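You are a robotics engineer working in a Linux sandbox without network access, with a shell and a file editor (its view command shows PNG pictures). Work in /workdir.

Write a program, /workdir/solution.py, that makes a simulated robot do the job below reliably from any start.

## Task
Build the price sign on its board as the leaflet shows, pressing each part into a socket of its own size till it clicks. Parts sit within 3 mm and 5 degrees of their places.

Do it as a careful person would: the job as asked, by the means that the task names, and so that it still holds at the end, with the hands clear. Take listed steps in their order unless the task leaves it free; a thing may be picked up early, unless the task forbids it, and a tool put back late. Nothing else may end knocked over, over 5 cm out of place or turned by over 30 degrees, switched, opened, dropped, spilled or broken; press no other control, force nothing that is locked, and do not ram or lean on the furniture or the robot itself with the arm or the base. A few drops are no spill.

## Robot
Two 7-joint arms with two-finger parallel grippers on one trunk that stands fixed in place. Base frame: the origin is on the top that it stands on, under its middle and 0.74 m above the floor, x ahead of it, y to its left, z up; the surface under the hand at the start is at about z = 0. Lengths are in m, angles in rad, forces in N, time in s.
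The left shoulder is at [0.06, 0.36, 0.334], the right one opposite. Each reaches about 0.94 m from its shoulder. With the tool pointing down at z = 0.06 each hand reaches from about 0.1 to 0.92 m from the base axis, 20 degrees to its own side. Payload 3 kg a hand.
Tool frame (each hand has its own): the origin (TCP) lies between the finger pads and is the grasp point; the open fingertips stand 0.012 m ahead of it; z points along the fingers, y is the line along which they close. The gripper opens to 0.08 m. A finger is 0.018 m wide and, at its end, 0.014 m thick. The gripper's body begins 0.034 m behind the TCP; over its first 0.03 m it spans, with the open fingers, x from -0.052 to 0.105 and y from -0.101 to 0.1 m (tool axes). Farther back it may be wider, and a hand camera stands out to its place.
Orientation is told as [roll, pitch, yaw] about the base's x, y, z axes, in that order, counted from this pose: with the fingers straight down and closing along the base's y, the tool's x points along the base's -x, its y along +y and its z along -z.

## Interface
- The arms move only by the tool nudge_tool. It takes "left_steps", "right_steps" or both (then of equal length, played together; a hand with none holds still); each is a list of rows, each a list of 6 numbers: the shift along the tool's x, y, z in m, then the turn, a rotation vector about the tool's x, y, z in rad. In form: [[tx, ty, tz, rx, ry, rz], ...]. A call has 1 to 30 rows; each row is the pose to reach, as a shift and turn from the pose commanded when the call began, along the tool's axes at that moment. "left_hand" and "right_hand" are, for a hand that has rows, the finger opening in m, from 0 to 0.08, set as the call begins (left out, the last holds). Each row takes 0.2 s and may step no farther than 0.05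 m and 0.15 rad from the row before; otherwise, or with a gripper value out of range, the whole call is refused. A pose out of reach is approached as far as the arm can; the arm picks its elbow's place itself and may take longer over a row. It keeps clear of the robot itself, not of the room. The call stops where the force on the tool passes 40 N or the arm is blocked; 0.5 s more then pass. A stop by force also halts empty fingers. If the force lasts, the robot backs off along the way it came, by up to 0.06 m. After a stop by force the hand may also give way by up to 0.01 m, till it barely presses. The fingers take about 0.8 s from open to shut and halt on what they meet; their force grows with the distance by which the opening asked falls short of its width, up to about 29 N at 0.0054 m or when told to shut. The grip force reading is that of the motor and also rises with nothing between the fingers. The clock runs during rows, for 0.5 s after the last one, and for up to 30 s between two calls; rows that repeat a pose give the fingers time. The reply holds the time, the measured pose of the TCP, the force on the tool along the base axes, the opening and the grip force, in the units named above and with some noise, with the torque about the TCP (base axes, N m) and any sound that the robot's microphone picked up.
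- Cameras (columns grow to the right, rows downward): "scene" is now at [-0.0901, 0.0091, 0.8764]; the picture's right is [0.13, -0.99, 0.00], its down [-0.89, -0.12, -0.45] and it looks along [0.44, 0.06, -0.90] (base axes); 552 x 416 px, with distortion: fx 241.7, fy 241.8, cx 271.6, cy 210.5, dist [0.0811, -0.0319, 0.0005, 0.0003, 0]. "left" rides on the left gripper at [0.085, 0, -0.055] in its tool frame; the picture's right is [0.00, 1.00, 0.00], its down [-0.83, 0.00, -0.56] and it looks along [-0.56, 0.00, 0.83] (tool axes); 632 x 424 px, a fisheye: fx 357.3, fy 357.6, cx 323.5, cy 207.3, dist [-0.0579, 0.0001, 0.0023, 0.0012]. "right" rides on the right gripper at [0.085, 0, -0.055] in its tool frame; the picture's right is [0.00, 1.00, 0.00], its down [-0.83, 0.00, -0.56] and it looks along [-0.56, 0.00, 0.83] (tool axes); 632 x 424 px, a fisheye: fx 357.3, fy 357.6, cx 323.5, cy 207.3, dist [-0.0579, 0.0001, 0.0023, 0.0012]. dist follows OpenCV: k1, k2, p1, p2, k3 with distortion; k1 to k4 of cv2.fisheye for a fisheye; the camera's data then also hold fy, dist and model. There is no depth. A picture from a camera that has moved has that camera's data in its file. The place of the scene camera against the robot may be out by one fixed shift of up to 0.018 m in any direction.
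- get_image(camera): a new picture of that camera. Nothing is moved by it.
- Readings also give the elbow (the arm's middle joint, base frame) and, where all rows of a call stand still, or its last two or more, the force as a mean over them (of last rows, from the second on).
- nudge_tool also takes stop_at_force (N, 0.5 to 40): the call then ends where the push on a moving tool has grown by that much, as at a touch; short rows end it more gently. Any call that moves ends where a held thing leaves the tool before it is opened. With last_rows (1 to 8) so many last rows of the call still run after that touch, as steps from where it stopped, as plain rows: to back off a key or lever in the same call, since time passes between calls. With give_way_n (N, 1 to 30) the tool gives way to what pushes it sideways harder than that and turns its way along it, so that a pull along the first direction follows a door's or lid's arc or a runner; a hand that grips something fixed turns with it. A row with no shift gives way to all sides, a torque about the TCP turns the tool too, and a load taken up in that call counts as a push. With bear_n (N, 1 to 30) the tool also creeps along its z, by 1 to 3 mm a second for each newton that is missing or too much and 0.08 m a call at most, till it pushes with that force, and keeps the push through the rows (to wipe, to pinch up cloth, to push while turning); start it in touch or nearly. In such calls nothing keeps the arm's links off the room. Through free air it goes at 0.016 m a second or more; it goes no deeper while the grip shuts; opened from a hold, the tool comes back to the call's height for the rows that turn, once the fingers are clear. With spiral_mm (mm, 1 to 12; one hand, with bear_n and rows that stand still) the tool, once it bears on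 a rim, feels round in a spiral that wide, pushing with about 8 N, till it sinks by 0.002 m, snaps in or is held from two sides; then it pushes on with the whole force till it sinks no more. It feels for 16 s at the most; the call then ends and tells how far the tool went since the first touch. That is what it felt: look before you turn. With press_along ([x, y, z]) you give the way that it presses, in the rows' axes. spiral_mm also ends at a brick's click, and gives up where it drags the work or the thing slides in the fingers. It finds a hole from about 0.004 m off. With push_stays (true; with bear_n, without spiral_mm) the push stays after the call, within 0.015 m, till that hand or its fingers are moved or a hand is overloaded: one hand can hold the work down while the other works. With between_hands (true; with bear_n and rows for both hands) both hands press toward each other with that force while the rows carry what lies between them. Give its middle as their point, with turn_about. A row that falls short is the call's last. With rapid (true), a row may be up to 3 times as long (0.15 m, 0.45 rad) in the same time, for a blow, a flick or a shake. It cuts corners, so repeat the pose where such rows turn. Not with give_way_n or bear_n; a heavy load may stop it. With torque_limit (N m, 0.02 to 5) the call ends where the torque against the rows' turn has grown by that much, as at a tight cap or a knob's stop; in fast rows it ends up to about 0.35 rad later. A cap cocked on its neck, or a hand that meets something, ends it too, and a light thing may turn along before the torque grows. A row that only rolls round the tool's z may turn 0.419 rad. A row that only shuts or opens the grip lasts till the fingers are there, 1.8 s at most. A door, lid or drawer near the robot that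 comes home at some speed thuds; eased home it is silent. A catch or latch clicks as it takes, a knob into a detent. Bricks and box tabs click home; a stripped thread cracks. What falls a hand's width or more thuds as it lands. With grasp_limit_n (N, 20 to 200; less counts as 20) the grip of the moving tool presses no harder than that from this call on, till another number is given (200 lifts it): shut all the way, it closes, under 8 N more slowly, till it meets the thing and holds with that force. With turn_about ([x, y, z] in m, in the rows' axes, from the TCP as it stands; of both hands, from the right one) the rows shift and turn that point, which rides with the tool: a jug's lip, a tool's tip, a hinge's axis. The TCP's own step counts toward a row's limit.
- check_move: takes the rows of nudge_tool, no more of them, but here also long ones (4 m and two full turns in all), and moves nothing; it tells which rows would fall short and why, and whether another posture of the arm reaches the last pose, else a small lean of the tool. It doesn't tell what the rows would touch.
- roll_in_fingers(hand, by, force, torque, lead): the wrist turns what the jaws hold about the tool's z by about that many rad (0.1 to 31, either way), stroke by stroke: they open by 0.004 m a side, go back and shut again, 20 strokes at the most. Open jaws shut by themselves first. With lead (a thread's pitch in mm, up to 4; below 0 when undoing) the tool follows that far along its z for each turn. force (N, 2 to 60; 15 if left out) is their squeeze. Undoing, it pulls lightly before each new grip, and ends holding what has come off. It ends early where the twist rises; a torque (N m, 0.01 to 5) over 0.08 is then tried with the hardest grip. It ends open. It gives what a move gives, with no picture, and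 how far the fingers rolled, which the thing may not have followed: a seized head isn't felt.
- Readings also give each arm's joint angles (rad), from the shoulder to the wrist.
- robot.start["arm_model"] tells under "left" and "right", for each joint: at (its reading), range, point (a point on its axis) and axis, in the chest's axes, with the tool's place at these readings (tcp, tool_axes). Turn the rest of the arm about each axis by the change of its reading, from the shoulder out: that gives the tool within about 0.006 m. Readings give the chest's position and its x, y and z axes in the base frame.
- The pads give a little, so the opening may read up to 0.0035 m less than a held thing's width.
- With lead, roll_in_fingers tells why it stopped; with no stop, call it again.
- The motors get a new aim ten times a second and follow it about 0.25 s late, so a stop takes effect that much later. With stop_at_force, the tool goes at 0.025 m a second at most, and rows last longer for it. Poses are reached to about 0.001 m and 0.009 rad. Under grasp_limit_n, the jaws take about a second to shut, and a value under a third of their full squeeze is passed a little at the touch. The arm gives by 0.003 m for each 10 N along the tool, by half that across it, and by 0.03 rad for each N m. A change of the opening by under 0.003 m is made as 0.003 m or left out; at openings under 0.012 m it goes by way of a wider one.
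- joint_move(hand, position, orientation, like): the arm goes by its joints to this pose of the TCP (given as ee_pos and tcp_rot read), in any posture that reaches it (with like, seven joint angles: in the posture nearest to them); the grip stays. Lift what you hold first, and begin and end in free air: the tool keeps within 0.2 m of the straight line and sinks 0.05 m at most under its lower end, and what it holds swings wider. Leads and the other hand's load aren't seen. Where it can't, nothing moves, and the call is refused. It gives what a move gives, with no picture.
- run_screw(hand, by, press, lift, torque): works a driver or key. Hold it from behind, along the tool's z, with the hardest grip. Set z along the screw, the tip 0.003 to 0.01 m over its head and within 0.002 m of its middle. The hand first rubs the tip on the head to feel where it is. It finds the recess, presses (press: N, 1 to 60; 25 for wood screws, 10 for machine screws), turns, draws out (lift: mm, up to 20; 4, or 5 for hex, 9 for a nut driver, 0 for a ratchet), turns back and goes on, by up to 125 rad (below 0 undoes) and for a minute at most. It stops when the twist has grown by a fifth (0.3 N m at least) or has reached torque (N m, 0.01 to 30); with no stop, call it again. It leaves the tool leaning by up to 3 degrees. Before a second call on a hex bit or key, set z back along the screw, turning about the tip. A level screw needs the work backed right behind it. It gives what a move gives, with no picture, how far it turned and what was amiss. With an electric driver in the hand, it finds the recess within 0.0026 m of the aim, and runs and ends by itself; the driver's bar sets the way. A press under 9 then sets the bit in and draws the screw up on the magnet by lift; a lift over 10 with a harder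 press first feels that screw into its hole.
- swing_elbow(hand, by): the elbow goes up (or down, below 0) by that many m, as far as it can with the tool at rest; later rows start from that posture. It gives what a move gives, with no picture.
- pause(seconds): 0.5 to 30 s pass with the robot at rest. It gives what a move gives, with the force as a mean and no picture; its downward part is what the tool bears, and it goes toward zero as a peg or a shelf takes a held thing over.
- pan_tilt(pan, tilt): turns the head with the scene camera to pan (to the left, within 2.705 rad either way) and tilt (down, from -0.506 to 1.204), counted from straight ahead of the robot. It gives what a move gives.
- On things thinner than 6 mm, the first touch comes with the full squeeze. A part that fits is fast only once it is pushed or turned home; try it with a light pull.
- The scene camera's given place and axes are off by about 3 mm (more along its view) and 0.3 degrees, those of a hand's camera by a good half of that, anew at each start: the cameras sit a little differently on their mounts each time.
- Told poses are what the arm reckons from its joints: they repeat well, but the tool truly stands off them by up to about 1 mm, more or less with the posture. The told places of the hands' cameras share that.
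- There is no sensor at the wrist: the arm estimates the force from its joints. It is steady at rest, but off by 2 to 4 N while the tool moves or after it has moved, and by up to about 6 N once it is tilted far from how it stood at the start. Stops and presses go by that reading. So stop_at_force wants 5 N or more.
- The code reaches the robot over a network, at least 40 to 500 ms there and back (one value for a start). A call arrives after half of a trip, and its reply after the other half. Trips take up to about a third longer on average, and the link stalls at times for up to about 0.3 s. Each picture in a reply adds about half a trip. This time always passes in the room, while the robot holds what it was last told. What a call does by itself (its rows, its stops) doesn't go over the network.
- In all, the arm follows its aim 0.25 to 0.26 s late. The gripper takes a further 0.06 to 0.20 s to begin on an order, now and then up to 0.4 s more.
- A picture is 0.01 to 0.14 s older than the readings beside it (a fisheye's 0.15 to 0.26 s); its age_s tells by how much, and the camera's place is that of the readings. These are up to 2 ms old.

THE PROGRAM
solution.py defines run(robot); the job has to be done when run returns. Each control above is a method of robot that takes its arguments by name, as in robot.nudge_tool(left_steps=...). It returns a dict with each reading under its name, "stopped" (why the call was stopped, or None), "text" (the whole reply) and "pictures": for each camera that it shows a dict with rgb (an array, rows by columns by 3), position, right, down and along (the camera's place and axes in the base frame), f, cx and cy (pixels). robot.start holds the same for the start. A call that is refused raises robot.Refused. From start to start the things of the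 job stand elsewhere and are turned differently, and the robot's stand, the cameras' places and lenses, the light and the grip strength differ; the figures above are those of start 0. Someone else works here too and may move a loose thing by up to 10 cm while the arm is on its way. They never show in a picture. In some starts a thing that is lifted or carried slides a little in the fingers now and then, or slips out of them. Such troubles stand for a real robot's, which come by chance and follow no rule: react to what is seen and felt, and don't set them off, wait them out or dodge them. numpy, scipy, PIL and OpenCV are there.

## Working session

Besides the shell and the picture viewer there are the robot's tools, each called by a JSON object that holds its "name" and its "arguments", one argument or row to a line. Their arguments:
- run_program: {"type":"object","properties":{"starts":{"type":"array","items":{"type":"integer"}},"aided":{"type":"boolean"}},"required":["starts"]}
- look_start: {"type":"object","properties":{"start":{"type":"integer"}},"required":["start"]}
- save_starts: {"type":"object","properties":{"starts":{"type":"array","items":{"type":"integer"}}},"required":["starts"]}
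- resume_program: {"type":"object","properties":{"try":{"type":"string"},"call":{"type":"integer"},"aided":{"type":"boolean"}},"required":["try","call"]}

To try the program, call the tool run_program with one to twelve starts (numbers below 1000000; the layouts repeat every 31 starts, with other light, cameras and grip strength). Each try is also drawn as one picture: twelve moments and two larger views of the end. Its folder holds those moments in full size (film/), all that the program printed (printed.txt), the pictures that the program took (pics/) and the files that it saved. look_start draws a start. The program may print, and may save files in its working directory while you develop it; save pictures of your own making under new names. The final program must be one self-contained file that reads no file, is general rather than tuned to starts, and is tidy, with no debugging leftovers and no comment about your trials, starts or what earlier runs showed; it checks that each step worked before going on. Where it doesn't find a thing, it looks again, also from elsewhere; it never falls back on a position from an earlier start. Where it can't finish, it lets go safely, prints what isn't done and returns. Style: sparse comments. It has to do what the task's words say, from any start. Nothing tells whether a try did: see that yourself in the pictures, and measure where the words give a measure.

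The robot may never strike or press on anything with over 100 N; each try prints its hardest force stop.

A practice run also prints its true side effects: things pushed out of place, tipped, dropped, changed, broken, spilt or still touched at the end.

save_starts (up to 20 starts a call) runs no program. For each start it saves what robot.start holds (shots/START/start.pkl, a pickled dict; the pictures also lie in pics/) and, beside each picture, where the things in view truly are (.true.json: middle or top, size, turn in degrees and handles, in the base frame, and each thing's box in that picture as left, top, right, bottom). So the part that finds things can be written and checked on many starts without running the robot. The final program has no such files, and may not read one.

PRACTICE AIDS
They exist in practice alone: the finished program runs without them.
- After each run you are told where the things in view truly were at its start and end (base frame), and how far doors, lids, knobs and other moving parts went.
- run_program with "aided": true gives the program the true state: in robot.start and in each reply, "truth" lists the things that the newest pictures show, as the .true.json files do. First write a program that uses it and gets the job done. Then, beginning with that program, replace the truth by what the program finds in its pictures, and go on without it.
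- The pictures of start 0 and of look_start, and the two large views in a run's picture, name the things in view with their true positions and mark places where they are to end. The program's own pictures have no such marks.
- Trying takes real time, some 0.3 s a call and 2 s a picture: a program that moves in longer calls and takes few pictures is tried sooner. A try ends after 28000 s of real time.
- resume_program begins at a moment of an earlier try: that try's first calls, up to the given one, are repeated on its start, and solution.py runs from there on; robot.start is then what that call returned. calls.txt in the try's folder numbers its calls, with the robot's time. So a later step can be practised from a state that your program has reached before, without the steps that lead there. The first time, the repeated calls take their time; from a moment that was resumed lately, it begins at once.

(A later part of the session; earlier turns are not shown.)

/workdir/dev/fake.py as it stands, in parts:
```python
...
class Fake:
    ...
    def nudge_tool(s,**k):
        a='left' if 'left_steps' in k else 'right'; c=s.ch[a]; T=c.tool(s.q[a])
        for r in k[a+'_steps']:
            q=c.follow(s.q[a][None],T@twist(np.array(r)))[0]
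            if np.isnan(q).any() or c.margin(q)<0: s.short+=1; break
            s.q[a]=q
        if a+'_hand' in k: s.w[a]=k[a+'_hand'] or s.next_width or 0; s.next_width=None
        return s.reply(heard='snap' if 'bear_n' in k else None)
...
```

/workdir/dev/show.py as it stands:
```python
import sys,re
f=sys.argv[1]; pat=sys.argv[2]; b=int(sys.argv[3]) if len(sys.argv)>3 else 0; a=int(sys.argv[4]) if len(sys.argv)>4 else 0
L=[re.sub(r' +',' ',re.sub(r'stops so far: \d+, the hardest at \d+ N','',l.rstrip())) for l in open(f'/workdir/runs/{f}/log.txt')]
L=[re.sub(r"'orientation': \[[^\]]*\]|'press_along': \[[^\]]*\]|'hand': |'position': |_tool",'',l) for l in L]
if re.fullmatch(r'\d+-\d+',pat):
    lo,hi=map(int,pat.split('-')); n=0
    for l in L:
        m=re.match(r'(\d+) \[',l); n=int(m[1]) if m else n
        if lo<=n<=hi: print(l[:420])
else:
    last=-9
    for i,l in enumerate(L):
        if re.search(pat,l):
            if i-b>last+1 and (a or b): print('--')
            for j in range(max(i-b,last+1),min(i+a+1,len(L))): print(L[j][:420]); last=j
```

```bash
cd /workdir; grep -n "force stop\|force on the tool\|passed 40\|40 N" runs/035_start218/log.txt | head -3 | cut -c1-900; cd dev; ls ../runs/034_start221/pics/*.png | wc -l; python3 - <<'E'
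import cv2,numpy as np
ims=[]
for n in (537,548,551,560,563,581):
    im=(255*(cv2.imread(f'/workdir/runs/034_start221/pics/{n}_left.png')/255)**0.6).astype(np.uint8); cv2.putText(im,str(n),(5,20),0,0.7,(0,255,255),2); ims.append(im)
cv2.imwrite('m0.png',np.vstack([np.hstack(ims[i:i+3]) for i in (0,3)]))
E
sed -n 540,600p ../runs/034_start221/calls.txt | tr '\n' ';'
```

```text
601:377 [808] nudge_tool {'right_steps': '6 rows to [ 0.   -0.03 14.    0.    0.    0.  ]', 'stop_at_force': 25} -> t=631.9 p=[326.7 -56.6  37.3] q=[ 0.43  0.33  0.3  -2.65 -0.52  2.95  1.24] F=[1.3, -0.3, 0.1] w=0.011 g=38.2 stopped in row 2 (right hand): the force on the tool changed by as much as was asked; the commanded pose now lies on the row's line, as far along as the tool got stopped in row 2 (right hand): the force on the tool changed by as much as was asked; the commanded pose now lies on the row's line, as far along as the tool got
609:383 [820] nudge_tool {'right_steps': '23 rows to [-0.76  0.41 36.6  -0.    0.    1.79]', 'stop_at_force': 26} -> t=641.0 p=[327.2 -56.1  48.6] q=[ 0.39  0.3   0.36 -2.66 -0.47  2.91  1.19] F=[0.3, -0.8, 1.0] w=0.0 g=0.1 stopped in row 15 (right hand): the force on the tool passed its limit at 40 N (the readings are from after the stop); the commanded pose is now the measured one heard: snap stops so far: 1, the hardest at 40 N stopped in row 15 (right hand): the force on the tool passed its limit at 40 N (the readings are from after the stop); the commanded pose is now the measured one
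610:384 [822] nudge_tool {'right_steps': '2 rows to [ -0.13  -0.27 -32.9   -4.01  -2.     7.  ]'} -> t=642.0 p=[327.1 -56.7  81.5] q=[ 0.28  0.18  0.5  -2.7  -0.29  2.85  1.07] F=[0.1, 0.2, 0.6] w=0.0 g=0.1  stops so far: 1, the hardest at 40 N
120
540 940.5 s nudge_tool;541 942.2 s nudge_tool;542 943.3 s nudge_tool;543 945.8 s joint_move;544 948.7 s joint_move;545 952.0 s joint_move;546 955.2 s nudge_tool;547 956.8 s nudge_tool;548 958.3 s nudge_tool;549 958.5 s get_image;550 963.9 s joint_move;551 966.0 s joint_move;552 968.7 s joint_move;553 971.5 s joint_move;554 972.8 s nudge_tool;555 973.1 s get_image;556 976.7 s joint_move;557 978.8 s joint_move;558 982.7 s joint_move;559 984.3 s nudge_tool;560 984.5 s get_image;561 988.0 s joint_move;562 991.2 s joint_move;563 994.2 s joint_move;564 996.0 s joint_move;565 996.2 s get_image;566 998.9 s joint_move;567 1000.6 s joint_move;568 1003.8 s joint_move;569 1006.5 s joint_move;570 1006.7 s get_image;571 1010.5 s joint_move;572 1013.0 s joint_move;573 1015.5 s joint_move;574 1017.5 s joint_move;575 1019.4 s joint_move;576 1019.6 s get_image;577 1023.8 s joint_move;578 1027.1 s joint_move;579 1029.7 s joint_move;580 1031.2 s joint_move;581 1039.0 s nudge_tool;582 1039.3 s get_image;583 1041.7 s joint_move;584 1043.1 s nudge_tool;585 1043.3 s get_image;586 1045.0 s nudge_tool;587 1047.2 s nudge_tool;588 1048.1 s nudge_tool;589 1050.3 s nudge_tool;590 1051.8 s nudge_tool;591 1053.2 s joint_move;592 1054.5 s joint_move;593 1054.7 s get_image;594 1057.0 s nudge_tool;595 1058.6 s nudge_tool;596 1058.9 s get_image;597 1060.1 s nudge_tool;598 1066.5 s nudge_tool;599 1068.1 s nudge_tool;600 1069.2 s nudge_tool;
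```

View /workdir/dev/m0.png

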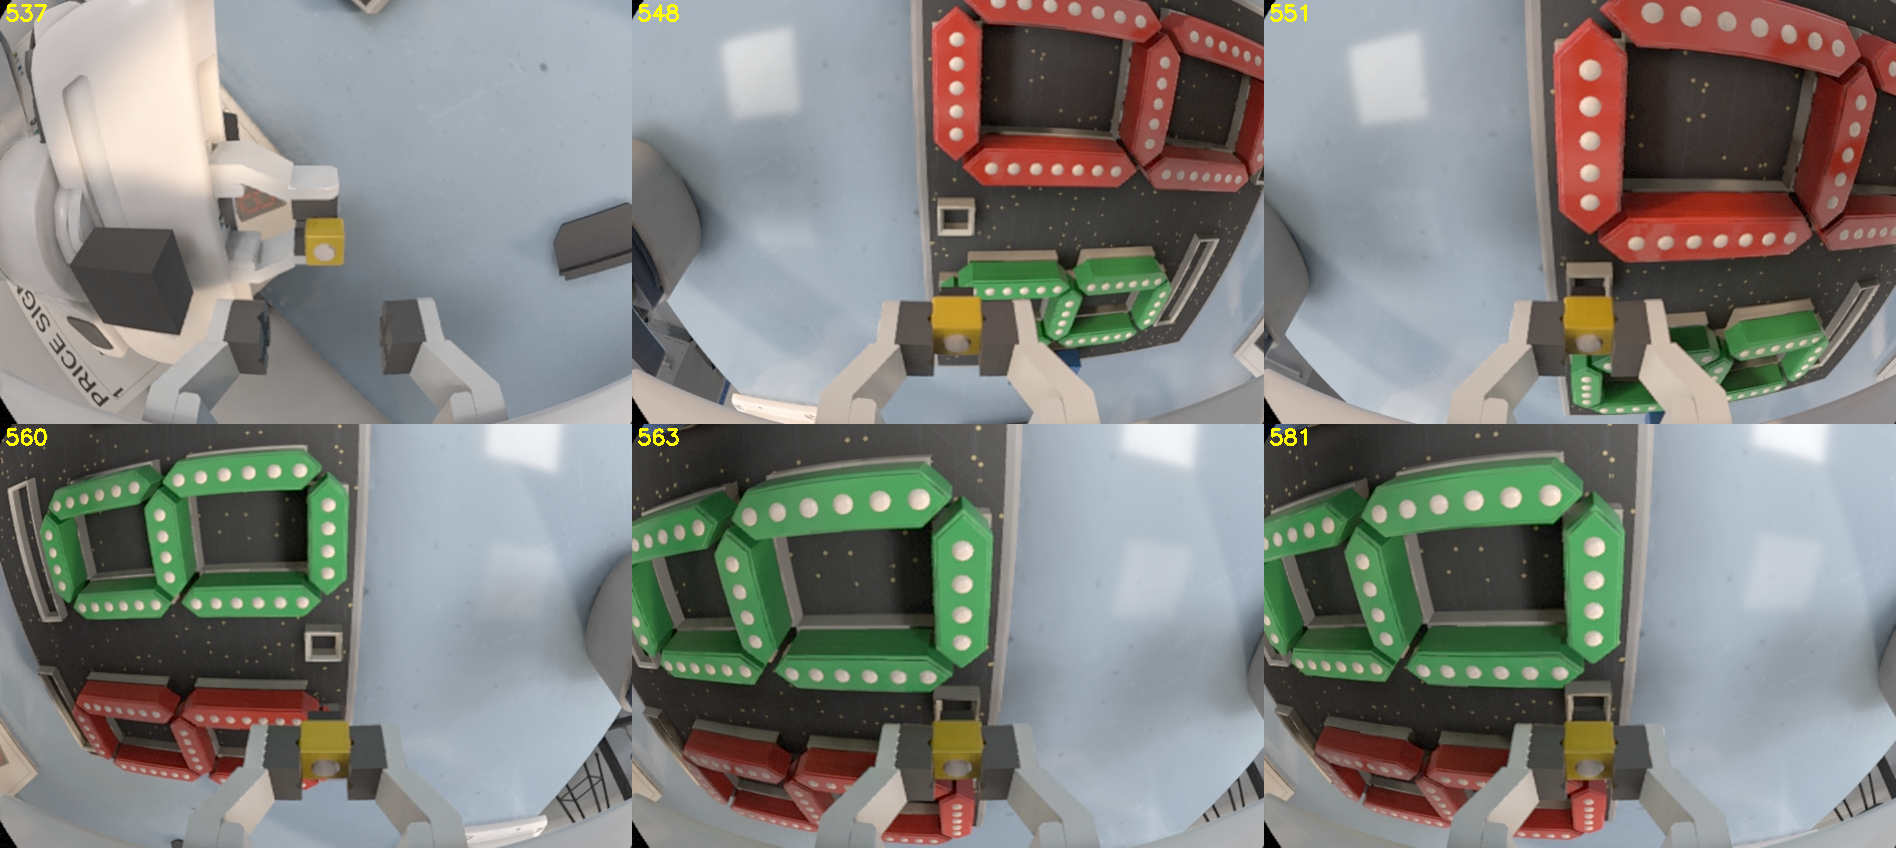

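```bash
cd /workdir; cat src/f_plan.py | sed -n 1,90p; grep -n "PALM\|STALK" src/c_cam.py src/d_things.py src/b_shape.py src/a_head.py | head
```

```text
# ---------------------------------------------------------------- keeping clear

def skin(opening, load=None):
    """Small balls on the hand's surface, as rows of x, y, z, radius in the tool frame. Each radius holds a margin."""
    rows = [(s * x, y, z, 16) for x, z in ((13, -46), (20, -62), (20, -88)) for s in (-1, 1)
            for y in np.linspace(-90, 90, 8)]
    rows += [(-46, y, z, 10) for y in (-7, 7) for z in (-52, -60)] + [(50, 0, -76, 14)]
    rows += [(x, y, z, 11) for y in (-9, 9) for x, z in ((90, -47), (97, -60), (82, -65), (79, -55))]
    tip = [(x, y, 10.5, 3) for x in (-7.5, 0, 7.5) for y in (1.5, 7, 12.5)]
    tip += [(x, y, z, 3.5) for x in (-7.5, 7.5) for y, z in ((1.5, 3), (13, 3), (14, -5), (19, -13), (24.5, -22))]
    rows += [(x, s * (opening / MM / 2 + y), z, r) for s in (-1, 1) for x, y, z, r in tip]
    rows = np.array(rows) * MM
    return rows if load is None else np.vstack([rows, np.c_[load, np.full(len(load), 2 * MM)]])


class Clutter:
    """The table and the convex things on it, each shrunk by the give."""

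    def __init__(self, solids, floor=0.0, give=0.0):
        self.groups, self.floor = [], floor
        for group in ([s for s in solids if s.V[:, 2].max() < 0.07], [s for s in solids if s.V[:, 2].max() >= 0.07]):
            if group:
                n = max(len(s.d) for s in group)
                planes = np.float32([np.resize(np.c_[s.N, s.d + give], (n, 4)) for s in group]).transpose(2, 1, 0)
                self.groups.append((planes.reshape(4, -1), n, max(s.V[:, 2].max() for s in group)))

    def gap(self, P, radius):
        """The least gap for each set of balls."""
        gap = P[..., 2] - radius - self.floor
        for planes, n, top in self.groups:
            near = P[..., 2] - radius < top + 0.03
            d = (np.float32(P[near]) @ planes[:3] + planes[3]).reshape(-1, n, planes.shape[1] // n).max(1).min(1)
            gap[near] = np.minimum(gap[near], d - np.broadcast_to(radius, near.shape)[near])
        return gap.min(-1)

    def hand_gap(self, poses, balls):
        poses = np.asarray(poses)
        return self.gap(balls[:, :3] @ poses[:, :3, :3].transpose(0, 2, 1) + poses[:, None, :3, 3], balls[:, 3])


def guard_gap(P, R):
    """How far the hand, at these places and turns, is from being held back by the robot."""
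    x, y, z = (GUARDED[:, :3] @ R.transpose(0, 2, 1) + P[:, None]).T
    return (np.sqrt((x - 0.06) ** 2 + (abs(y) - 0.36) ** 2 + np.maximum(z - 0.136, 0) ** 2).T - GUARDED[:, 3]).min(1)


def line(A, B, step=6 * MM):
    move = untwist(inv(A) @ B)
    n = int(max(np.linalg.norm(move[:3]) / step, np.linalg.norm(move[3:]) / 0.1)) + 1
    return [A @ twist(move * i / n) for i in range(n + 1)]


Body = namedtuple('Body', 'links hand')


def body(chain, q, hand):
    return Body(np.c_[chain.balls(q)[0], RADIUS][~IN_HAND], np.c_[apply(chain.tool(q), hand[:, :3]), hand[:, 3]])


def link_slack(chain, Q, clutter, other):
    """Clearance beyond the wanted margins: of the links from things, and of the arm from itself and the other."""
    B, links = chain.balls(Q), (FRAME > 1) & ~IN_HAND
    slack = np.minimum(own_gap(B) - 0.018, clutter.gap(B[:, links], RADIUS[links]) - 0.02)
    if other is not None:
        slack = np.minimum(slack, gaps_between(B[:, FRAME > 1], RADIUS[FRAME > 1], other.links) - 0.02)
        slack = np.minimum(slack, gaps_between(B[:, links], RADIUS[links], other.hand) - 0.02)
    return slack


def slack(chain, Q, clutter, hand, other):
    P, R = chain.frames(Q)
    H = hand[:, :3] @ R[:, 8].transpose(0, 2, 1) + P[:, 8:]
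    gap = clutter.gap(H, hand[:, 3])
    near = np.linalg.norm(P[:, 8] - other.hand[:, :3].mean(0), axis=1) < 0.3
    if near.any():
        gap[near] = np.minimum(gap[near], gaps_between(H[near], hand[:, 3], other.hand))
    return np.min([link_slack(chain, Q, clutter, other), gap - 0.015, guard_gap(P[:, 8], R[:, 8]) - 0.01], axis=0)


def effort(A, B):
    d = abs(np.asarray(A) - B)
    return d.max(-1) + 0.25 * np.linalg.norm(d, axis=-1)


def route(chain, a, b, room, tries):
    """Postures leading from a to b on straight lines in joint space, or None. room(Q) is the slack."""
    ends = np.array([a, b])
    at_ends = np.minimum(room(ends), 0.005) - 0.002
src/d_things.py:103:PALM = [prism([(-24, -34), (24, -34), (32, -55), (32, -100), (-32, -100), (-32, -55)], 'y', (-101, 101), 'hand'),
src/d_things.py:105:STALK = [prism([(92, -38), (106, -59), (84, -74), (70, -53)], 'y', (-16, 16), 'pad'),
```

```bash
cd /workdir; cat src/d_things.py; sed -n 478,545p runs/034_start221/calls.txt | sed 's/_tool//; s/joint_move/J/; s/get_image/I/; s/nudge/n/' | tr '\n' ';'
```

```text
# ---------------------------------------------------------------- the job's things
# A part's frame: origin under its black foot, x along its length, z up as it sits in its socket.

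LYING, UPRIGHT, UPTURNED = range(3)
FOOT, RIM, BOARD = 6 * MM, 24 * MM, np.array([240, 195]) * MM


class Kind:
    def __init__(self, name, colour, size, foot, sockets, solids, waist=None, trim=()):
        self.name, self.colour = name, colour
        self.length, self.width, self.height = np.array(size) * MM
        self.foot, self.finned = np.array(foot) * MM, waist is not None
        self.waist = waist * MM if self.finned else self.width
        self.shape = Shape([box(*foot, (0, 6), 'black')] + solids, MM)
        self.cloud = self.shape.surface(1600)
        self.sockets = [pose([x * MM, y * MM, -FOOT]) @ spin('z', np.radians(a)) for x, y, a in sockets]
        self.middle = np.array([0, 0, self.height / 2])
        self.turns = [spin('z', a) for a in np.arange(0, 6, np.pi / 2 if size[0] == size[1] else np.pi)]
        lean = np.arctan2(self.width - self.waist, 2 * (self.height - 8.5 * MM))
        self.rests = [self.resting(spin('x', a)) for a in (np.pi / 2 + lean, 0, np.pi)[:2 if lean else 3]]
        self.blunt = len(self.shape.V) == 8 * len(self.shape.solids)
        self.shape.solids += trim  # It hides edges, but bears nothing.

    def resting(self, T):
        """The same attitude, with the part on the ground and the middle of its main piece over the origin."""
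        x, y, _ = apply(T, max(self.shape.solids, key=lambda s: np.ptp(s.V[:, 2])).V).mean(0)
        return shifted(T, [-x, -y, -apply(T, self.shape.V)[:, 2].min()])

    def attitude(self, T):
        return int(np.argmax([max(rest[2, :3] @ (T @ turn)[2, :3] for turn in self.turns) for rest in self.rests]))

    def put(self, T):
        """The pose at rest on the table that is nearest to this one."""
        rest = self.rests[self.attitude(T)]
        T = max((T @ turn for turn in self.turns), key=lambda S: rest[2, :3] @ S[2, :3])
        return aimed(apply(T, inv(rest)[:3, 3]) * [1, 1, 0], UP, T[:3, 0]) @ rest

    def like(self, T, other):
        """Of the poses that look the same as T, the one nearest to the other."""
        return min((T @ turn for turn in self.turns), key=lambda S: turned(S, other))


def bar(name, colour, length, width, sockets):
    a, b = length / 2, width / 2
    head = prism([(a, 0), (a - b, b), (b - a, b), (-a, 0), (b - a, -b), (a - b, -b)], 'z', (6, 18), colour)
    return Kind(name, colour, (length, width, 18), (length - width - 2, width - 3), sockets, [head])


def digit(x, y, across, up):
    return ([(x, y + k * up, 0) for k in (-1, 0, 1)],
            [(x + i * across / 2, y + j * up / 2, 90) for i in (-1, 1) for j in (-1, 1)])


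LARGE, SMALL = digit(-66, -14, 54, 68), digit(42, -29, 44, 54)
FIN = prism([(-38, 8.5), (-38, 30), (-28, 42), (28, 42), (38, 30), (38, 8.5)], 'y', (-2, 2), 'black')
# In the leaflet's order; sockets in mm and degrees from the board's middle.
KINDS = [bar('short red bar', 'red', 50, 14, LARGE[0]),
         bar('long red bar', 'red', 64, 14, LARGE[1]),
         bar('short green bar', 'green', 40, 12, SMALL[0]),
         bar('long green bar', 'green', 50, 12, SMALL[1]),
         Kind('blue driver', 'blue', (44, 18, 20), (36, 14), [(101, -27, 90)],
              [box(43.4, 17.4, (6, 19.5), 'blue'), box(32, 14, (19.5, 20), 'metal')],
              trim=[box(34, 13, (19.5, 23), 'metal')]),
         Kind('yellow dot', 'yellow', (14, 14, 18), (10, 10), [(-8, -82, 0)], [box(14, 14, (6, 18), 'yellow')]),
         Kind('visor', 'black', (76, 16, 42), (68, 12), [(-66, 84, 0), (42, 55, 0)],
              [box(76, 16, (6, 8.5), 'black'), FIN], waist=4)]


def rim_walls(kind, socket):
    for turn, (a, b) in zip(range(4), itertools.cycle([kind.foot / MM / 2 + 0.3, kind.foot[::-1] / MM / 2 + 0.3])):
        wall = prism([(a, 0), (a + 2, 0), (a + 2, 6), (a + 1.2, 6), (a, 4.8)], 'y', (-b - 2, b + 2), 'white')
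        yield wall.moved(socket @ spin('z', turn * np.pi / 2))


# The board's frame lies at the top of its rims.
PLATE = box(*BOARD / MM, (-24, -6), 'board')
HANDLE = KINDS[3].sockets[1]
RIMS = [wall for kind in KINDS for socket in kind.sockets for wall in rim_walls(kind, socket)]

OCTAGON = np.array([(np.cos(a), np.sin(a)) for a in (np.arange(8) + 0.5) * np.pi / 4]) / np.cos(np.pi / 8)
MAST = [prism(OCTAGON * 51, 'z', (0, 66), 'hand'), box((-110, 74), 56, (84, 108), 'hand'),
        prism(OCTAGON * 17, 'z', (0, 900), 'hand').moved(pose([0, 0, 0.1]) @ spin('y', -0.24))]
CIRCLE = np.array([(np.cos(a), np.sin(a)) for a in np.arange(16) * np.pi / 8])
FLANGE = [(-150, -75), (15, -94), (40, -65), (40, 65), (15, 94), (-150, 75)]
ARM_FEET = [solid.moved(pose([0.06, 0.36 * s, 0])) for s in (-1, 1)
            for solid in (prism(CIRCLE * 76, 'z', (0, 140), 'hand'), prism(FLANGE, 'z', (0, 20), 'hand'))]
# Points of the hand, and how far the robot keeps each from the axis of an arm's foot.
GUARDED = np.array([(0, 75, -55, 127), (0, -75, -55, 127), (88, 0, -72, 122), (5, 0, -61, 160),
                    (3, 60, -122, 136), (3, -60, -122, 136)]) * MM
# The leaflet's frame lies in the middle of its lower edge, x pointing to its back.
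STAND = [(-2, 0), (146, 266), (195, 266), (195, 0)]
SURROUNDS = [box((208, 900), 4000, (0, 2000), 'white'), box(1600, (720, 2000), (0, 100), 'white'),
             box(1600, (-2000, -720), (0, 100), 'white')]
UNSEEN = [box((330, 900), 4000, (0, 280), 'white'), box((-50, 900), 4000, (0, 120), 'white'),
          box((745, 900), 4000, (0, 2000), 'white')]

LENS = aimed([0.085, 0, -0.055], [-0.085, 0, 0.125], [0, 1, 0])
PAD_OUTLINE = np.array([(-9.25, -4.6), (10.0, -4.6), (9.85, 9.27), (-8, 9.27)])
OPEN_PADS = Shape([prism(PAD_OUTLINE * k, 'y', (s * a, s * b), colour) for s in (-1, 1)
                   for k, a, b, colour in ((1, 42.45, 48.65, 'pad'), (1.01, 39.95, 42.95, 'hand'))], 0.7 * MM)
PALM = [prism([(-24, -34), (24, -34), (32, -55), (32, -100), (-32, -100), (-32, -55)], 'y', (-101, 101), 'hand'),
        box((-52, -32), 28, (-66, -46), 'pad')]
STALK = [prism([(92, -38), (106, -59), (84, -74), (70, -53)], 'y', (-16, 16), 'pad'),
         prism([(30, -92), (30, -80), (76, -58), (80, -70)], 'y', (-7, 7), 'pad')]


def fingers(opening):
    out = []
    for s in (-1, 1):
        for yz, x, colour in (([(0, -4.6), (8.7, -4.6), (8.7, 12), (0, 12)], 9, 'pad'),
                              ([(8.7, -4.6), (15, -4.6), (13.5, 12), (8.7, 12)], 9, 'hand'),
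                              ([(6, -4.6), (15, -4.6), (26, -22), (26, -34), (10, -34)], 10.5, 'hand')):
            out.append(prism([(s * (opening / MM / 2 + y), z) for y, z in yz], 'x', (-x, x), colour))
    return out
478 844.3 s n;479 845.6 s n;480 848.3 s J;481 850.7 s n;482 853.9 s J;483 855.3 s J;484 855.6 s I;485 856.8 s n;486 858.3 s n;487 860.4 s n;488 862.0 s n;489 863.2 s n;490 867.0 s J;491 868.3 s J;492 870.6 s J;493 873.0 s J;494 873.3 s I;495 874.5 s n;496 876.1 s n;497 876.4 s I;498 878.2 s n;499 882.3 s n;500 884.1 s n;501 885.2 s n;502 887.6 s J;503 890.6 s J;504 892.3 s J;505 892.5 s I;506 893.7 s n;507 895.4 s n;508 895.6 s I;509 896.9 s n;510 898.3 s n;511 899.5 s n;512 900.7 s n;513 901.7 s J;514 902.0 s I;515 903.2 s n;516 904.8 s n;517 905.1 s I;518 906.4 s n;519 909.2 s n;520 910.9 s n;521 912.0 s n;522 913.1 s J;523 913.3 s I;524 914.6 s n;525 916.2 s n;526 916.5 s I;527 917.7 s n;528 919.0 s n;529 920.7 s n;530 921.8 s n;531 923.4 s J;532 925.5 s J;533 928.8 s J;534 931.2 s J;535 931.5 s I;536 932.8 s n;537 934.5 s n;538 934.7 s I;539 937.1 s n;540 940.5 s n;541 942.2 s n;542 943.3 s n;543 945.8 s J;544 948.7 s J;545 952.0 s J;
```

```bash
cd /workdir; cat > solution.py <<'E'
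import numpy as np
from scipy.spatial.transform import Rotation
def show(r):
    print({k:(np.round(v,4).tolist() if k.startswith('left_') else v) for k,v in r.items() if k in('left_ee_pos','left_tcp_rot','left_force','left_ft_torque','left_gripper_width','stopped','heard')})
def run(robot):
    r=robot.start; show(r)
    robot.get_image(camera='left')
    R=Rotation.from_euler('xyz',r['left_tcp_rot']).as_matrix()@np.diag([-1,1,-1])
    d=-R[2]
    for i in range(5):
        r=robot.nudge_tool(left_steps=[[*(d*0.001),0,0,0],[*(d*0.0015),0,0,0],[*(d*0.0015),0,0,0],[*(d*0.0015),0,0,0]]); show(r)
        if r['stopped']: break
    robot.get_image(camera='left')
    robot.get_image(camera='scene')
E
```

```text
(no output)
```

{"name": "resume_program", "arguments": {
  "try": "034_start221",
  "call": 499
}}

```text
start 221: the program ran to its end; ended at 887 s after 8 calls; force stops 0; side effects: ps base is still touched; ps dot is still touched; picture: runs/036_start221/film.png
truly, at the start (base frame, m): sign board middle [0.295, 0.003, 0.012], turned -90.0 degrees; short red bar middle [0.288, 0.215, 0.007], turned -7.0 degrees; short red bar middle [0.148, 0.127, 0.007], turned 62.0 degrees; short red bar middle [0.459, -0.017, 0.007], turned 72.0 degrees; long red bar middle [0.366, 0.214, 0.007], turned -137.0 degrees; long red bar middle [0.068, 0.171, 0.007], turned -58.0 degrees; long red bar middle [0.447, 0.322, 0.007], turned -17.0 degrees; long red bar middle [0.497, 0.09, 0.007], turned 161.0 degrees; short green bar middle [0.293, -0.192, 0.006], turned -24.0 degrees; short green bar middle [0.464, -0.398, 0.006], turned 98.0 degrees; short green bar middle [0.266, -0.374, 0.006], turned 5.0 degrees; long green bar middle [0.09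, -0.065, 0.006], turned -32.0 degrees; long green bar middle [0.439, -0.305, 0.006], turned -17.0 degrees; long green bar middle [0.437, -0.214, 0.006], turned -122.0 degrees; long green bar middle [0.457, -0.136, 0.006], turned 54.0 degrees; blue driver middle [0.361, -0.167, 0.01], turned 14.0 degrees
truly, at the end (base frame, m): sign board middle [0.29, 0.003, 0.012], turned -90.0 degrees; short red bar middle [0.275, 0.069, 0.027], turned 90.0 degrees; short red bar middle [0.207, 0.069, 0.027], turned 90.0 degrees; short red bar middle [0.343, 0.07, 0.027], turned 90.0 degrees; long red bar middle [0.309, 0.097, 0.027], turned 90.0 degrees; long red bar middle [0.241, 0.096, 0.027], turned -89.0 degrees; long red bar middle [0.241, 0.042, 0.027], turned 91.0 degrees; long red bar middle [0.309, 0.043, 0.027], turned 90.0 degrees; short green bar middle [0.315, -0.038, 0.027], turned 91.0 degrees; short green bar middle [0.207, -0.039, 0.027], turned 90.0 degrees; short green bar middle [0.261, -0.039, 0.027], turned 90.0 degrees; long green bar middle [0.234, -0.017, 0.027], turned 91.0 degrees; long green bar middle [0.288, -0.061, 0.027], turned -90.0 degrees; long green bar middle [0.288, -0.017, 0.027], turned -90.0 degrees; long green bar middle [0.234, -0.061, 0.027], turned -90.0 degrees; yellow dot middle [0.208, 0.01, 0.028], turned -180.0 degrees
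{'stopped': 'stopped in row 3 (left hand): it sank and bears again, or is held from two sides; the commanded pose is now the measured one', 'left_ee_pos': [0.2079, 0.0091, 0.0367], 'left_tcp_rot': [-0.004, 0.004, -1.564], 'left_force': [-0.1, 2.5, 10.9], 'left_ft_torque': [0.09, 0.21, 0.2], 'left_gripper_width': 0.0133}
{'stopped': None, 'left_ee_pos': [0.2079, 0.009, 0.0367], 'left_tcp_rot': [-0.002, 0.004, -1.562], 'left_force': [-1.1, 2.2, 8.7], 'left_ft_torque': [0.11, 0.01, 0.06], 'left_gripper_width': 0.0133}
{'stopped': None, 'left_ee_pos': [0.208, 0.009, 0.0367], 'left_tcp_rot': [-0.002, 0.004, -1.564], 'left_force': [-1.7, 3.2, 11.2], 'left_ft_torque': [0.12, 0.02, 0.07], 'left_gripper_width': 0.0133}
{'stopped': None, 'left_ee_pos': [0.208, 0.009, 0.0365], 'left_tcp_rot': [-0.002, 0.004, -1.562], 'left_force': [-2.4, 4.6, 16.9], 'left_ft_torque': [0.17, 0.05, 0.09], 'left_gripper_width': 0.0133}
{'stopped': None, 'left_ee_pos': [0.208, 0.009, 0.0364], 'left_tcp_rot': [-0.002, 0.002, -1.562], 'left_force': [-3.1, 5.6, 19.1], 'left_ft_torque': [0.03, -0.03, 0.09], 'left_gripper_width': 0.0133, 'heard': 'snap'}
{'stopped': None, 'left_ee_pos': [0.208, 0.009, 0.0364], 'left_tcp_rot': [-0.002, 0.002, -1.564], 'left_force': [-3.2, 6.6, 22.9], 'left_ft_torque': [0.09, 0.01, 0.08], 'left_gripper_width': 0.0133, 'heard': 'pop'}
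```

```bash
cd /workdir; grep -l "pop" runs/*/log.txt | head -30; grep -ho "heard: [a-z, ]*" runs/*/log.txt | sed 's/ stop.*//' | sort | uniq -c; cat dev/clicks.py; cat dev/logged.py
```

```text
runs/024_start30/log.txt
      3 heard: pop
   1039 heard: snap
     10 heard: thud
import re,glob,sys
tot=ok=0
for f in sorted(sum((glob.glob(f'/workdir/runs/{p}/log.txt') for p in sys.argv[1:]),[])):
    L=[l for l in open(f) if re.match(r'\d+ \[',l)]
    for i,l in enumerate(L):
        if 'spiral_mm' in l:
            tot+=1
            if 'snap' in l: ok+=1; continue
            print(f.split('/')[3],l.split()[0], re.search(r'p=\[[^\]]*\]',l)[0], (re.search(r'hand\): ([^;]*)',l) or '??')[1][:50], (re.search(r'first touch: (\[[^\]]*\])',l) or '??')[1], '|', [(j,re.search(r'F=\[[^\]]*\]',L[i+j])[0] if 'F=' in L[i+j] else '', 'stop'*('stopped' in L[i+j]),'SNAP'*('snap' in L[i+j])) for j in range(1,min(10,len(L)-i)) if 'stop_at_force\': 2' in L[i+j] or 'snap' in L[i+j]])
print(tot,ok)


import pickle, time
np.set_printoptions(precision=2, suppress=True, linewidth=190)
class Logged:
    def __init__(s, robot):
        s.truth = None
        s.r, s.start, s.Refused, s.n, s.t0, s.log = robot, robot.start, robot.Refused, 0, time.time(), open('log.txt', 'w', buffering=1)
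    def __getattr__(s, name):
        def call(**a):
            side = a.get('hand') or a.get('camera') or ('left' if 'left_steps' in a else 'right')
            brief = {k: (f'{len(v)} rows to {np.array(v[-1]) * 1e3}' if k.endswith('steps') else np.round(Chain(side).convert(v), 2).tolist() if k == 'like' else np.round(v, 4).tolist() if k in ('position', 'orientation') else v) for k, v in a.items()}
            try: o = getattr(s.r, name)(**a)
            except s.Refused as e:
                print('REFUSED', name, brief, e, file=s.log); raise
            s.n += 1
            if o.get('truth') is not None: s.truth = o['truth']
            ex = [l for l in o['text'].split('\n') if not l.startswith(('time', 'left_', 'right_', 'chest', 'head', 'left joints', 'right joints', 'taken', 'truth'))]
            more = '' if 'time' not in o or side == 'scene' else f"t={o['time']:.1f} p={np.array(o[side + '_ee_pos']) * 1e3} q={Chain(side).convert(o[side + '_joint angles'])} F={o[side + '_force']} w={o[side + '_gripper_width']} g={o[side + '_finger_force']}"
            print(s.n, f'[{time.time() - s.t0:.0f}]', name, brief, '->', more, o['stopped'] or '', *ex, file=s.log)
            return o
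        return call
```

```bash
cd /workdir; python3 dev/show.py 024_start30 'pop' 3 4 | cut -c1-520; grep -n "pop" runs/024_start30/log.txt | grep -o "heard.*" | cut -c1-100; cat runs/024_start30/printed.txt | tail -5; python3 dev/clicks.py '03*' | cut -c1-250 | tail -30
```

```text
--
1082 [2602] joint_move {'right', [0.4048, 0.1661, 0.1217], 'like': [0.12, 0.84, 0.98, -1.86, -0.87, 2.2, 0.21], } -> t=1772.8 p=[405.2 165.5 122.5] q=[ 0.14 0.81 0.95 -1.86 -0.83 2.22 0.19] F=[-0.8, 1.6, 0.7] w=0.08 g=0.0 
1083 [2603] nudge {'right_steps': '3 rows to [0. 0. 0. 0. 0. 0.]', 'right_hand': 0.06275253181855406} -> t=1774.4 p=[405.1 165.5 122.4] q=[ 0.14 0.81 0.95 -1.86 -0.83 2.22 0.19] F=[-0.8, 1.6, 0.7] w=0.0629 g=0.0 
1084 [2605] nudge {'right_steps': '3 rows to [-0.23 0.35 55.73 2. 4. -1. ]', 'stop_at_force': 8} -> t=1777.2 p=[404.1 165.9 66.1] q=[ 0.21 0.9 0.85 -1.84 -0.9 2.29 0.23] F=[-1.3, 1.1, 1.3] w=0.0629 g=0.0 
1085 [2608] nudge {'right_steps': '5 rows to [0. 0. 0. 0. 0. 0.]', 'right_hand': 0.0} -> t=1779.4 p=[404.1 166.4 66.3] q=[ 0.21 0.9 0.85 -1.83 -0.9 2.28 0.2 ] F=[-1.8, 2.8, 1.0] w=0.0074 g=44.4 heard: pop 
1086 [2610] nudge {'right_steps': '1 rows to [ 0.04 -0.02 -8. 0. 0. 0. ]', 'stop_at_force': 7} -> t=1780.4 p=[405.1 164.6 66.3] q=[ 0.21 0.9 0.85 -1.84 -0.9 2.28 0.19] F=[-1.4, -3.4, -1.0] w=0.0065 g=44.0 stopped in row 1 (right hand): the force on the tool changed by as much as was asked; the commanded pose now lies on the row's line, as far along as the tool got heard: snap stopped in row 1 (right hand): the force 
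1087 [2613] nudge {'right_steps': '3 rows to [0. 0. 0. 0. 0. 0.]', 'right_hand': 0.06275253181855406} -> t=1782.6 p=[405.1 164.5 65.9] q=[ 0.21 0.9 0.85 -1.84 -0.9 2.28 0.19] F=[-0.7, 0.3, 1.2] w=0.0626 g=0.0 
1088 [2614] nudge {'right_steps': '3 rows to [ -0.6 -0.04 -56.61 -5.06 -10.98 38.01]'} -> t=1783.8 p=[404.9 166.7 122.9] q=[ 0.16 0.79 0.93 -1.87 -0.81 2.25 0.21] F=[-1.4, 2.6, -1.2] w=0.0626 g=0.1 
 # rescue TROUBLE ('the fingers missed the fallen visor', array([0.4 , 0.16, 0.06]))
--
1095 [2634] joint_move {'right', [0.407, 0.1469, 0.1069], 'like': [0.47, 0.59, 0.52, -1.96, -0.44, 2.43, -0.05], } -> t=1800.1 p=[407.2 146.4 106.5] q=[ 0.48 0.58 0.5 -1.96 -0.42 2.44 -0.05] F=[-1.3, 0.7, 1.3] w=0.0626 g=0.0 
1096 [2636] nudge {'right_steps': '3 rows to [-0.28 0.45 54.58 -2. 3. -2. ]', 'stop_at_force': 8} -> t=1802.9 p=[405.9 147.4 52. ] q=[ 0.54 0.69 0.44 -1.93 -0.49 2.53 -0.01] F=[0.6, -0.7, 0.7] w=0.0626 g=0.1 
1097 [2639] nudge {'right_steps': '5 rows to [0. 0. 0. 0. 0. 0.]', 'right_hand': 0.0} -> t=1805.1 p=[405.3 147.8 52.3] q=[ 0.53 0.69 0.45 -1.93 -0.49 2.52 -0.04] F=[-1.0, 3.2, 0.5] w=0.0074 g=44.1 
1098 [2641] nudge {'right_steps': '1 rows to [ 0. 0.02 -8. 0. 0. 0. ]', 'stop_at_force': 7} -> t=1806.1 p=[407.7 145.2 53.8] q=[ 0.52 0.69 0.45 -1.93 -0.49 2.51 -0.05] F=[0.3, -5.2, 3.4] w=0.0071 g=44.3 stopped in row 1 (right hand): the force on the tool changed by as much as was asked; the commanded pose now lies on the row's line, as far along as the tool got heard: pop stopped in row 1 (right hand): the force on 
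1099 [2643] nudge {'right_steps': '3 rows to [0. 0. 0. 0. 0. 0.]', 'right_hand': 0.06275253181856193} -> t=1808.3 p=[407.8 145.2 53.8] q=[ 0.53 0.69 0.45 -1.93 -0.49 2.51 -0.05] F=[-0.3, 2.8, 0.4] w=0.0626 g=0.1 
1100 [2644] nudge {'right_steps': '3 rows to [ -0.76 0.97 -52.7 3.97 -8. 34. ]'} -> t=1809.5 p=[405.6 148.5 104.8] q=[ 0.5 0.58 0.49 -1.96 -0.42 2.46 -0.02] F=[-1.1, 1.1, 1.1] w=0.0626 g=0.0 
 # rescue TROUBLE ('the fingers missed the fallen visor', array([0.41, 0.17, 0.03]))
 # mount TROUBLE ('the fingers missed the fallen visor', array([0.41, 0.17, 0.03]))
--
1138 [2727] joint_move {'left', [0.5462, 0.4586, 0.407], 'like': [0.2, -0.2, 0.0, -2.1, 0.0, 1.9, 0.05], } -> t=1879.8 p=[546.8 458. 406.2] q=[ 0.18 -0.2 0.02 -2.1 0.01 1.9 0.04] F=[-0.6, 1.0, 0.0] w=0.08 g=0.1 
1139 [2730] joint_move {'right', [0.369, 0.0575, 0.0935], 'like': [0.83, 0.34, 0.1, -2.33, -0.07, 2.67, 0.85], } -> t=1882.1 p=[368.4 58. 92.9] q=[ 0.82 0.34 0.11 -2.33 -0.08 2.66 0.86] F=[1.2, 0.3, 2.4] w=0.0629 g=0.1 
1140 [2731] nudge {'right_steps': '3 rows to [0. 0. 0. 0. 0. 0.]', 'right_hand': 0.08} -> t=1883.6 p=[368.6 57.6 93.4] q=[ 0.82 0.34 0.11 -2.33 -0.08 2.66 0.86] F=[1.6, 0.7, 1.3] w=0.0797 g=0.1 
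1141 [2734] nudge {'right_steps': '3 rows to [-0.6 0.03 54.9 -2.99 -4. -3.2 ]', 'stop_at_force': 8} -> t=1886.2 p=[369.6 57.1 52.7] q=[ 0.83 0.45 0.09 -2.31 -0.1 2.75 0.87] F=[0.1, -2.1, -1.5] w=0.0797 g=0.3 stopped in row 3 (right hand): the force on the tool changed by as much as was asked; the commanded pose now lies on the row's line, as far along as the tool got heard: pop stopped in row 3 (right hand): the forc
1142 [2737] nudge {'right_steps': '5 rows to [0. 0. 0. 0. 0. 0.]', 'right_hand': 0.0} -> t=1888.4 p=[369.3 57.7 52.6] q=[ 0.83 0.45 0.09 -2.31 -0.11 2.76 0.88] F=[0.1, 1.8, 1.0] w=0.0 g=33.7 
1143 [2738] nudge {'right_steps': '3 rows to [0. 0. 0. 0. 0. 0.]', 'right_hand': 0.08} -> t=1890.3 p=[369.3 57.7 52.6] q=[ 0.83 0.45 0.09 -2.31 -0.11 2.76 0.88] F=[0.2, 1.7, 1.0] w=0.0794 g=0.1 
1144 [2739] nudge {'right_steps': '2 rows to [ 0.65 0.42 -40.3 3. 9.01 6.99]'} -> t=1891.3 p=[368.6 57.2 92.9] q=[ 0.81 0.34 0.11 -2.33 -0.08 2.66 0.86] F=[-0.2, 1.3, 0.1] w=0.0794 g=0.1 
 # rescue TROUBLE ('the fingers missed the fallen visor', array([0.37, 0.06, 0.03]))
heard: pop stops so far: 5, the hardest at 40 N
heard: pop stops so far: 5, the hardest at 40 N stopped in row 1 (right hand): the force on the tool
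heard: pop stops so far: 6, the hardest at 40 N stopped in row 3 (right hand): the force on the tool
Trying again: the fingers missed the fallen visor
Trying again: the visor is not where it was
Trying again: no hand gets at the visor
Trying again: no hand gets at the visor
Not done: 1 x visor
031_start92 252 p=[276.6 190.8  37.7] it sank and bears again, or is held from two sides [-0.0003, -0.0012, -0.0011] | [(1, 'F=[-0.7, -0.3, 2.3]', 'stop', 'SNAP')]
031_start92 474 p=[266.3  77.   38.9] it sank and bears again, or is held from two sides [-0.0004, -0.0015, -0.0012] | [(1, 'F=[0.2, -0.5, 0.9]', 'stop', 'SNAP')]
032_start100 556 p=[ 290.  -210.4   39.3] it sank and bears again, or is held from two sides [0.0004, 0.0001, 0.0001] | [(1, 'F=[1.7, -1.3, 6.1]', 'stop', ''), (7, 'F=[-0.4, -3.0, 0.9]', 'stop', 'SNAP')]
032_start103 530 p=[294.1  95.8  39.3] it sank and bears again, or is held from two sides [-0.0003, 0.0005, -0.0044] | [(1, 'F=[-2.0, -0.5, 5.0]', 'stop', ''), (2, 'F=[-0.7, -2.1, 0.2]', '', 'SNAP')]
032_start103 561 p=[239.1 207.2  37.6] it sank and bears again, or is held from two sides [-0.0009, 0.0023, -0.0049] | [(1, 'F=[0.0, -0.6, 2.7]', 'stop', 'SNAP')]
032_start105 242 p=[ 94.6 705.5  39. ] it sank and bears again, or is held from two sides [0.0023, -0.001, 0.0] | [(1, 'F=[-0.3, -2.0, 3.0]', 'stop', ''), (7, 'F=[-1.5, 1.1, 3.2]', 'stop', 'SNAP')]
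032_start105 293 p=[ 74.8 638.   38.7] it sank and bears again, or is held from two sides [0.0002, -0.0003, -0.0031] | [(1, 'F=[-1.1, -0.8, 4.7]', 'stop', ''), (7, 'F=[-1.3, -0.8, 2.1]', 'stop', 'SNAP')]
032_start105 347 p=[ 23.  653.8  38.9] it sank and bears again, or is held from two sides [0.0, -0.0005, -0.0034] | [(1, 'F=[-1.2, 0.2, 3.5]', 'stop', ''), (7, 'F=[-2.0, 1.3, 2.2]', 'stop', 'SNAP')]
032_start105 577 p=[143.6 666.1  37.5] it sank and bears again, or is held from two sides [-0.0002, -0.0013, -0.0008] | [(1, 'F=[1.3, -1.1, -0.9]', 'stop', ''), (2, 'F=[0.8, -0.8, -2.0]', '', 'SNAP')]
032_start105 625 p=[170.  599.6  36.7] it sank and bears again, or is held from two sides [-0.0001, 0.0, -0.0011] | [(1, 'F=[0.1, -0.8, -1.7]', 'stop', ''), (2, 'F=[-0.1, -0.5, -2.9]', '', 'SNAP')]
032_start105 672 p=[128.5 612.6  38.6] it sank and bears again, or is held from two sides [0.0003, 0.0001, 0.0001] | [(1, 'F=[0.4, 0.0, 0.8]', 'stop', ''), (2, 'F=[-0.1, -1.4, -2.7]', '', 'SNAP')]
032_start106 411 p=[323.2 -21.8  40.6] it sank and bears again, or is held from two sides [-0.0008, 0.0004, -0.001] | [(1, 'F=[0.5, 0.1, -1.2]', 'stop', 'SNAP')]
032_start106 525 p=[ 297.2 -103.7   39.1] it sank and bears again, or is held from two sides [-0.0026, 0.0001, -0.0056] | [(1, 'F=[-1.4, -0.4, 2.3]', 'stop', 'SNAP')]
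032_start109 505 p=[294.6  50.2  41.6] it sank and bears again, or is held from two sides [-0.0042, 0.0011, -0.0026] | []
032_start109 513 p=[296.9  50.2  43.2] it sank and bears again, or is held from two sides [-0.0012, -0.0002, -0.0002] | []
032_start113 190 p=[317.2  -1.4  39.1] it sank and bears again, or is held from two sides [-0.0006, 0.0003, -0.0001] | [(1, 'F=[0.0, -0.7, 4.5]', 'stop', 'SNAP')]
032_start113 484 p=[190.9  31.5  39.3] it sank and bears again, or is held from two sides [-0.0004, -0.0008, -0.0042] | [(1, 'F=[-1.3, -2.0, 0.3]', 'stop', 'SNAP')]
032_start114 149 p=[412.   87.3  39.5] it sank and bears again, or is held from two sides [-0.0004, 0.0002, -0.004] | [(1, 'F=[0.0, 0.6, 1.2]', 'stop', ''), (2, 'F=[0.9, -0.7, 0.6]', '', 'SNAP')]
032_start114 367 p=[390.2  28.4  39.7] it sank and bears again, or is held from two sides [-0.0004, 0.0003, -0.0027] | [(1, 'F=[1.7, -1.4, 1.5]', 'stop', 'SNAP')]
032_start114 446 p=[337.  -18.8  43.1] it sank and bears again, or is held from two sides [-0.0003, -0.001, -0.001] | [(1, 'F=[-1.2, 0.9, -0.2]', 'stop', 'SNAP')]
032_start114 536 p=[369.2 -54.   43.3] ? [-0.0026, 0.0013, -0.0013] | [(8, 'F=[1.2, -2.0, 3.4]', 'stop', 'SNAP')]
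032_start117 159 p=[242.5 -54.6  39.8] it sank and bears again, or is held from two sides [0.0, 0.0001, -0.0036] | [(1, 'F=[-2.0, 0.8, 0.3]', 'stop', 'SNAP')]
032_start121 564 p=[241.9 206.3  37.3] the force on the tool passed its limit at 40 N (th [0.0002, 0.0014, -0.0048] | [(1, 'F=[-1.4, -3.0, 9.0]', 'stop', ''), (7, 'F=[1.5, 0.3, 1.4]', 'stop', 'SNAP')]
032_start122 210 p=[341.2  39.   37.3] it sank and bears again, or is held from two sides [-0.0006, -0.0005, -0.003] | [(1, 'F=[0.1, -0.5, 2.2]', 'stop', ''), (7, 'F=[-0.1, 0.7, 2.8]', 'stop', 'SNAP')]
032_start122 259 p=[273.2  92.1  37.9] it sank and bears again, or is held from two sides [-0.0004, -0.0005, -0.0043] | [(1, 'F=[-4.8, -1.9, 4.4]', 'stop', 'SNAP')]
032_start98 224 p=[338.   93.3  38.9] it sank and bears again, or is held from two sides [-0.0017, 0.0001, -0.0012] | [(1, 'F=[-0.9, 0.8, -1.0]', 'stop', ''), (2, 'F=[-0.2, 0.6, -0.7]', '', 'SNAP')]
035_start212 490 p=[322.7 -49.6  39.4] it sank and bears again, or is held from two sides [-0.0005, 0.0003, -0.0001] | [(1, 'F=[0.2, 1.7, 1.9]', 'stop', 'SNAP')]
035_start218 376 p=[327.  -56.5  36.9] it sank and bears again, or is held from two sides [-0.0012, -0.0004, -0.0001] | [(1, 'F=[1.3, -0.3, 0.1]', 'stop', ''), (7, 'F=[0.3, -0.8, 1.0]', 'stop', 'SNAP')]
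035_start218 520 p=[299.2 -93.4  39.7] it sank and bears again, or is held from two sides [-0.0001, -0.0003, -0.001] | [(1, 'F=[-1.2, -0.9, 0.6]', 'stop', 'SNAP')]
527 474
```

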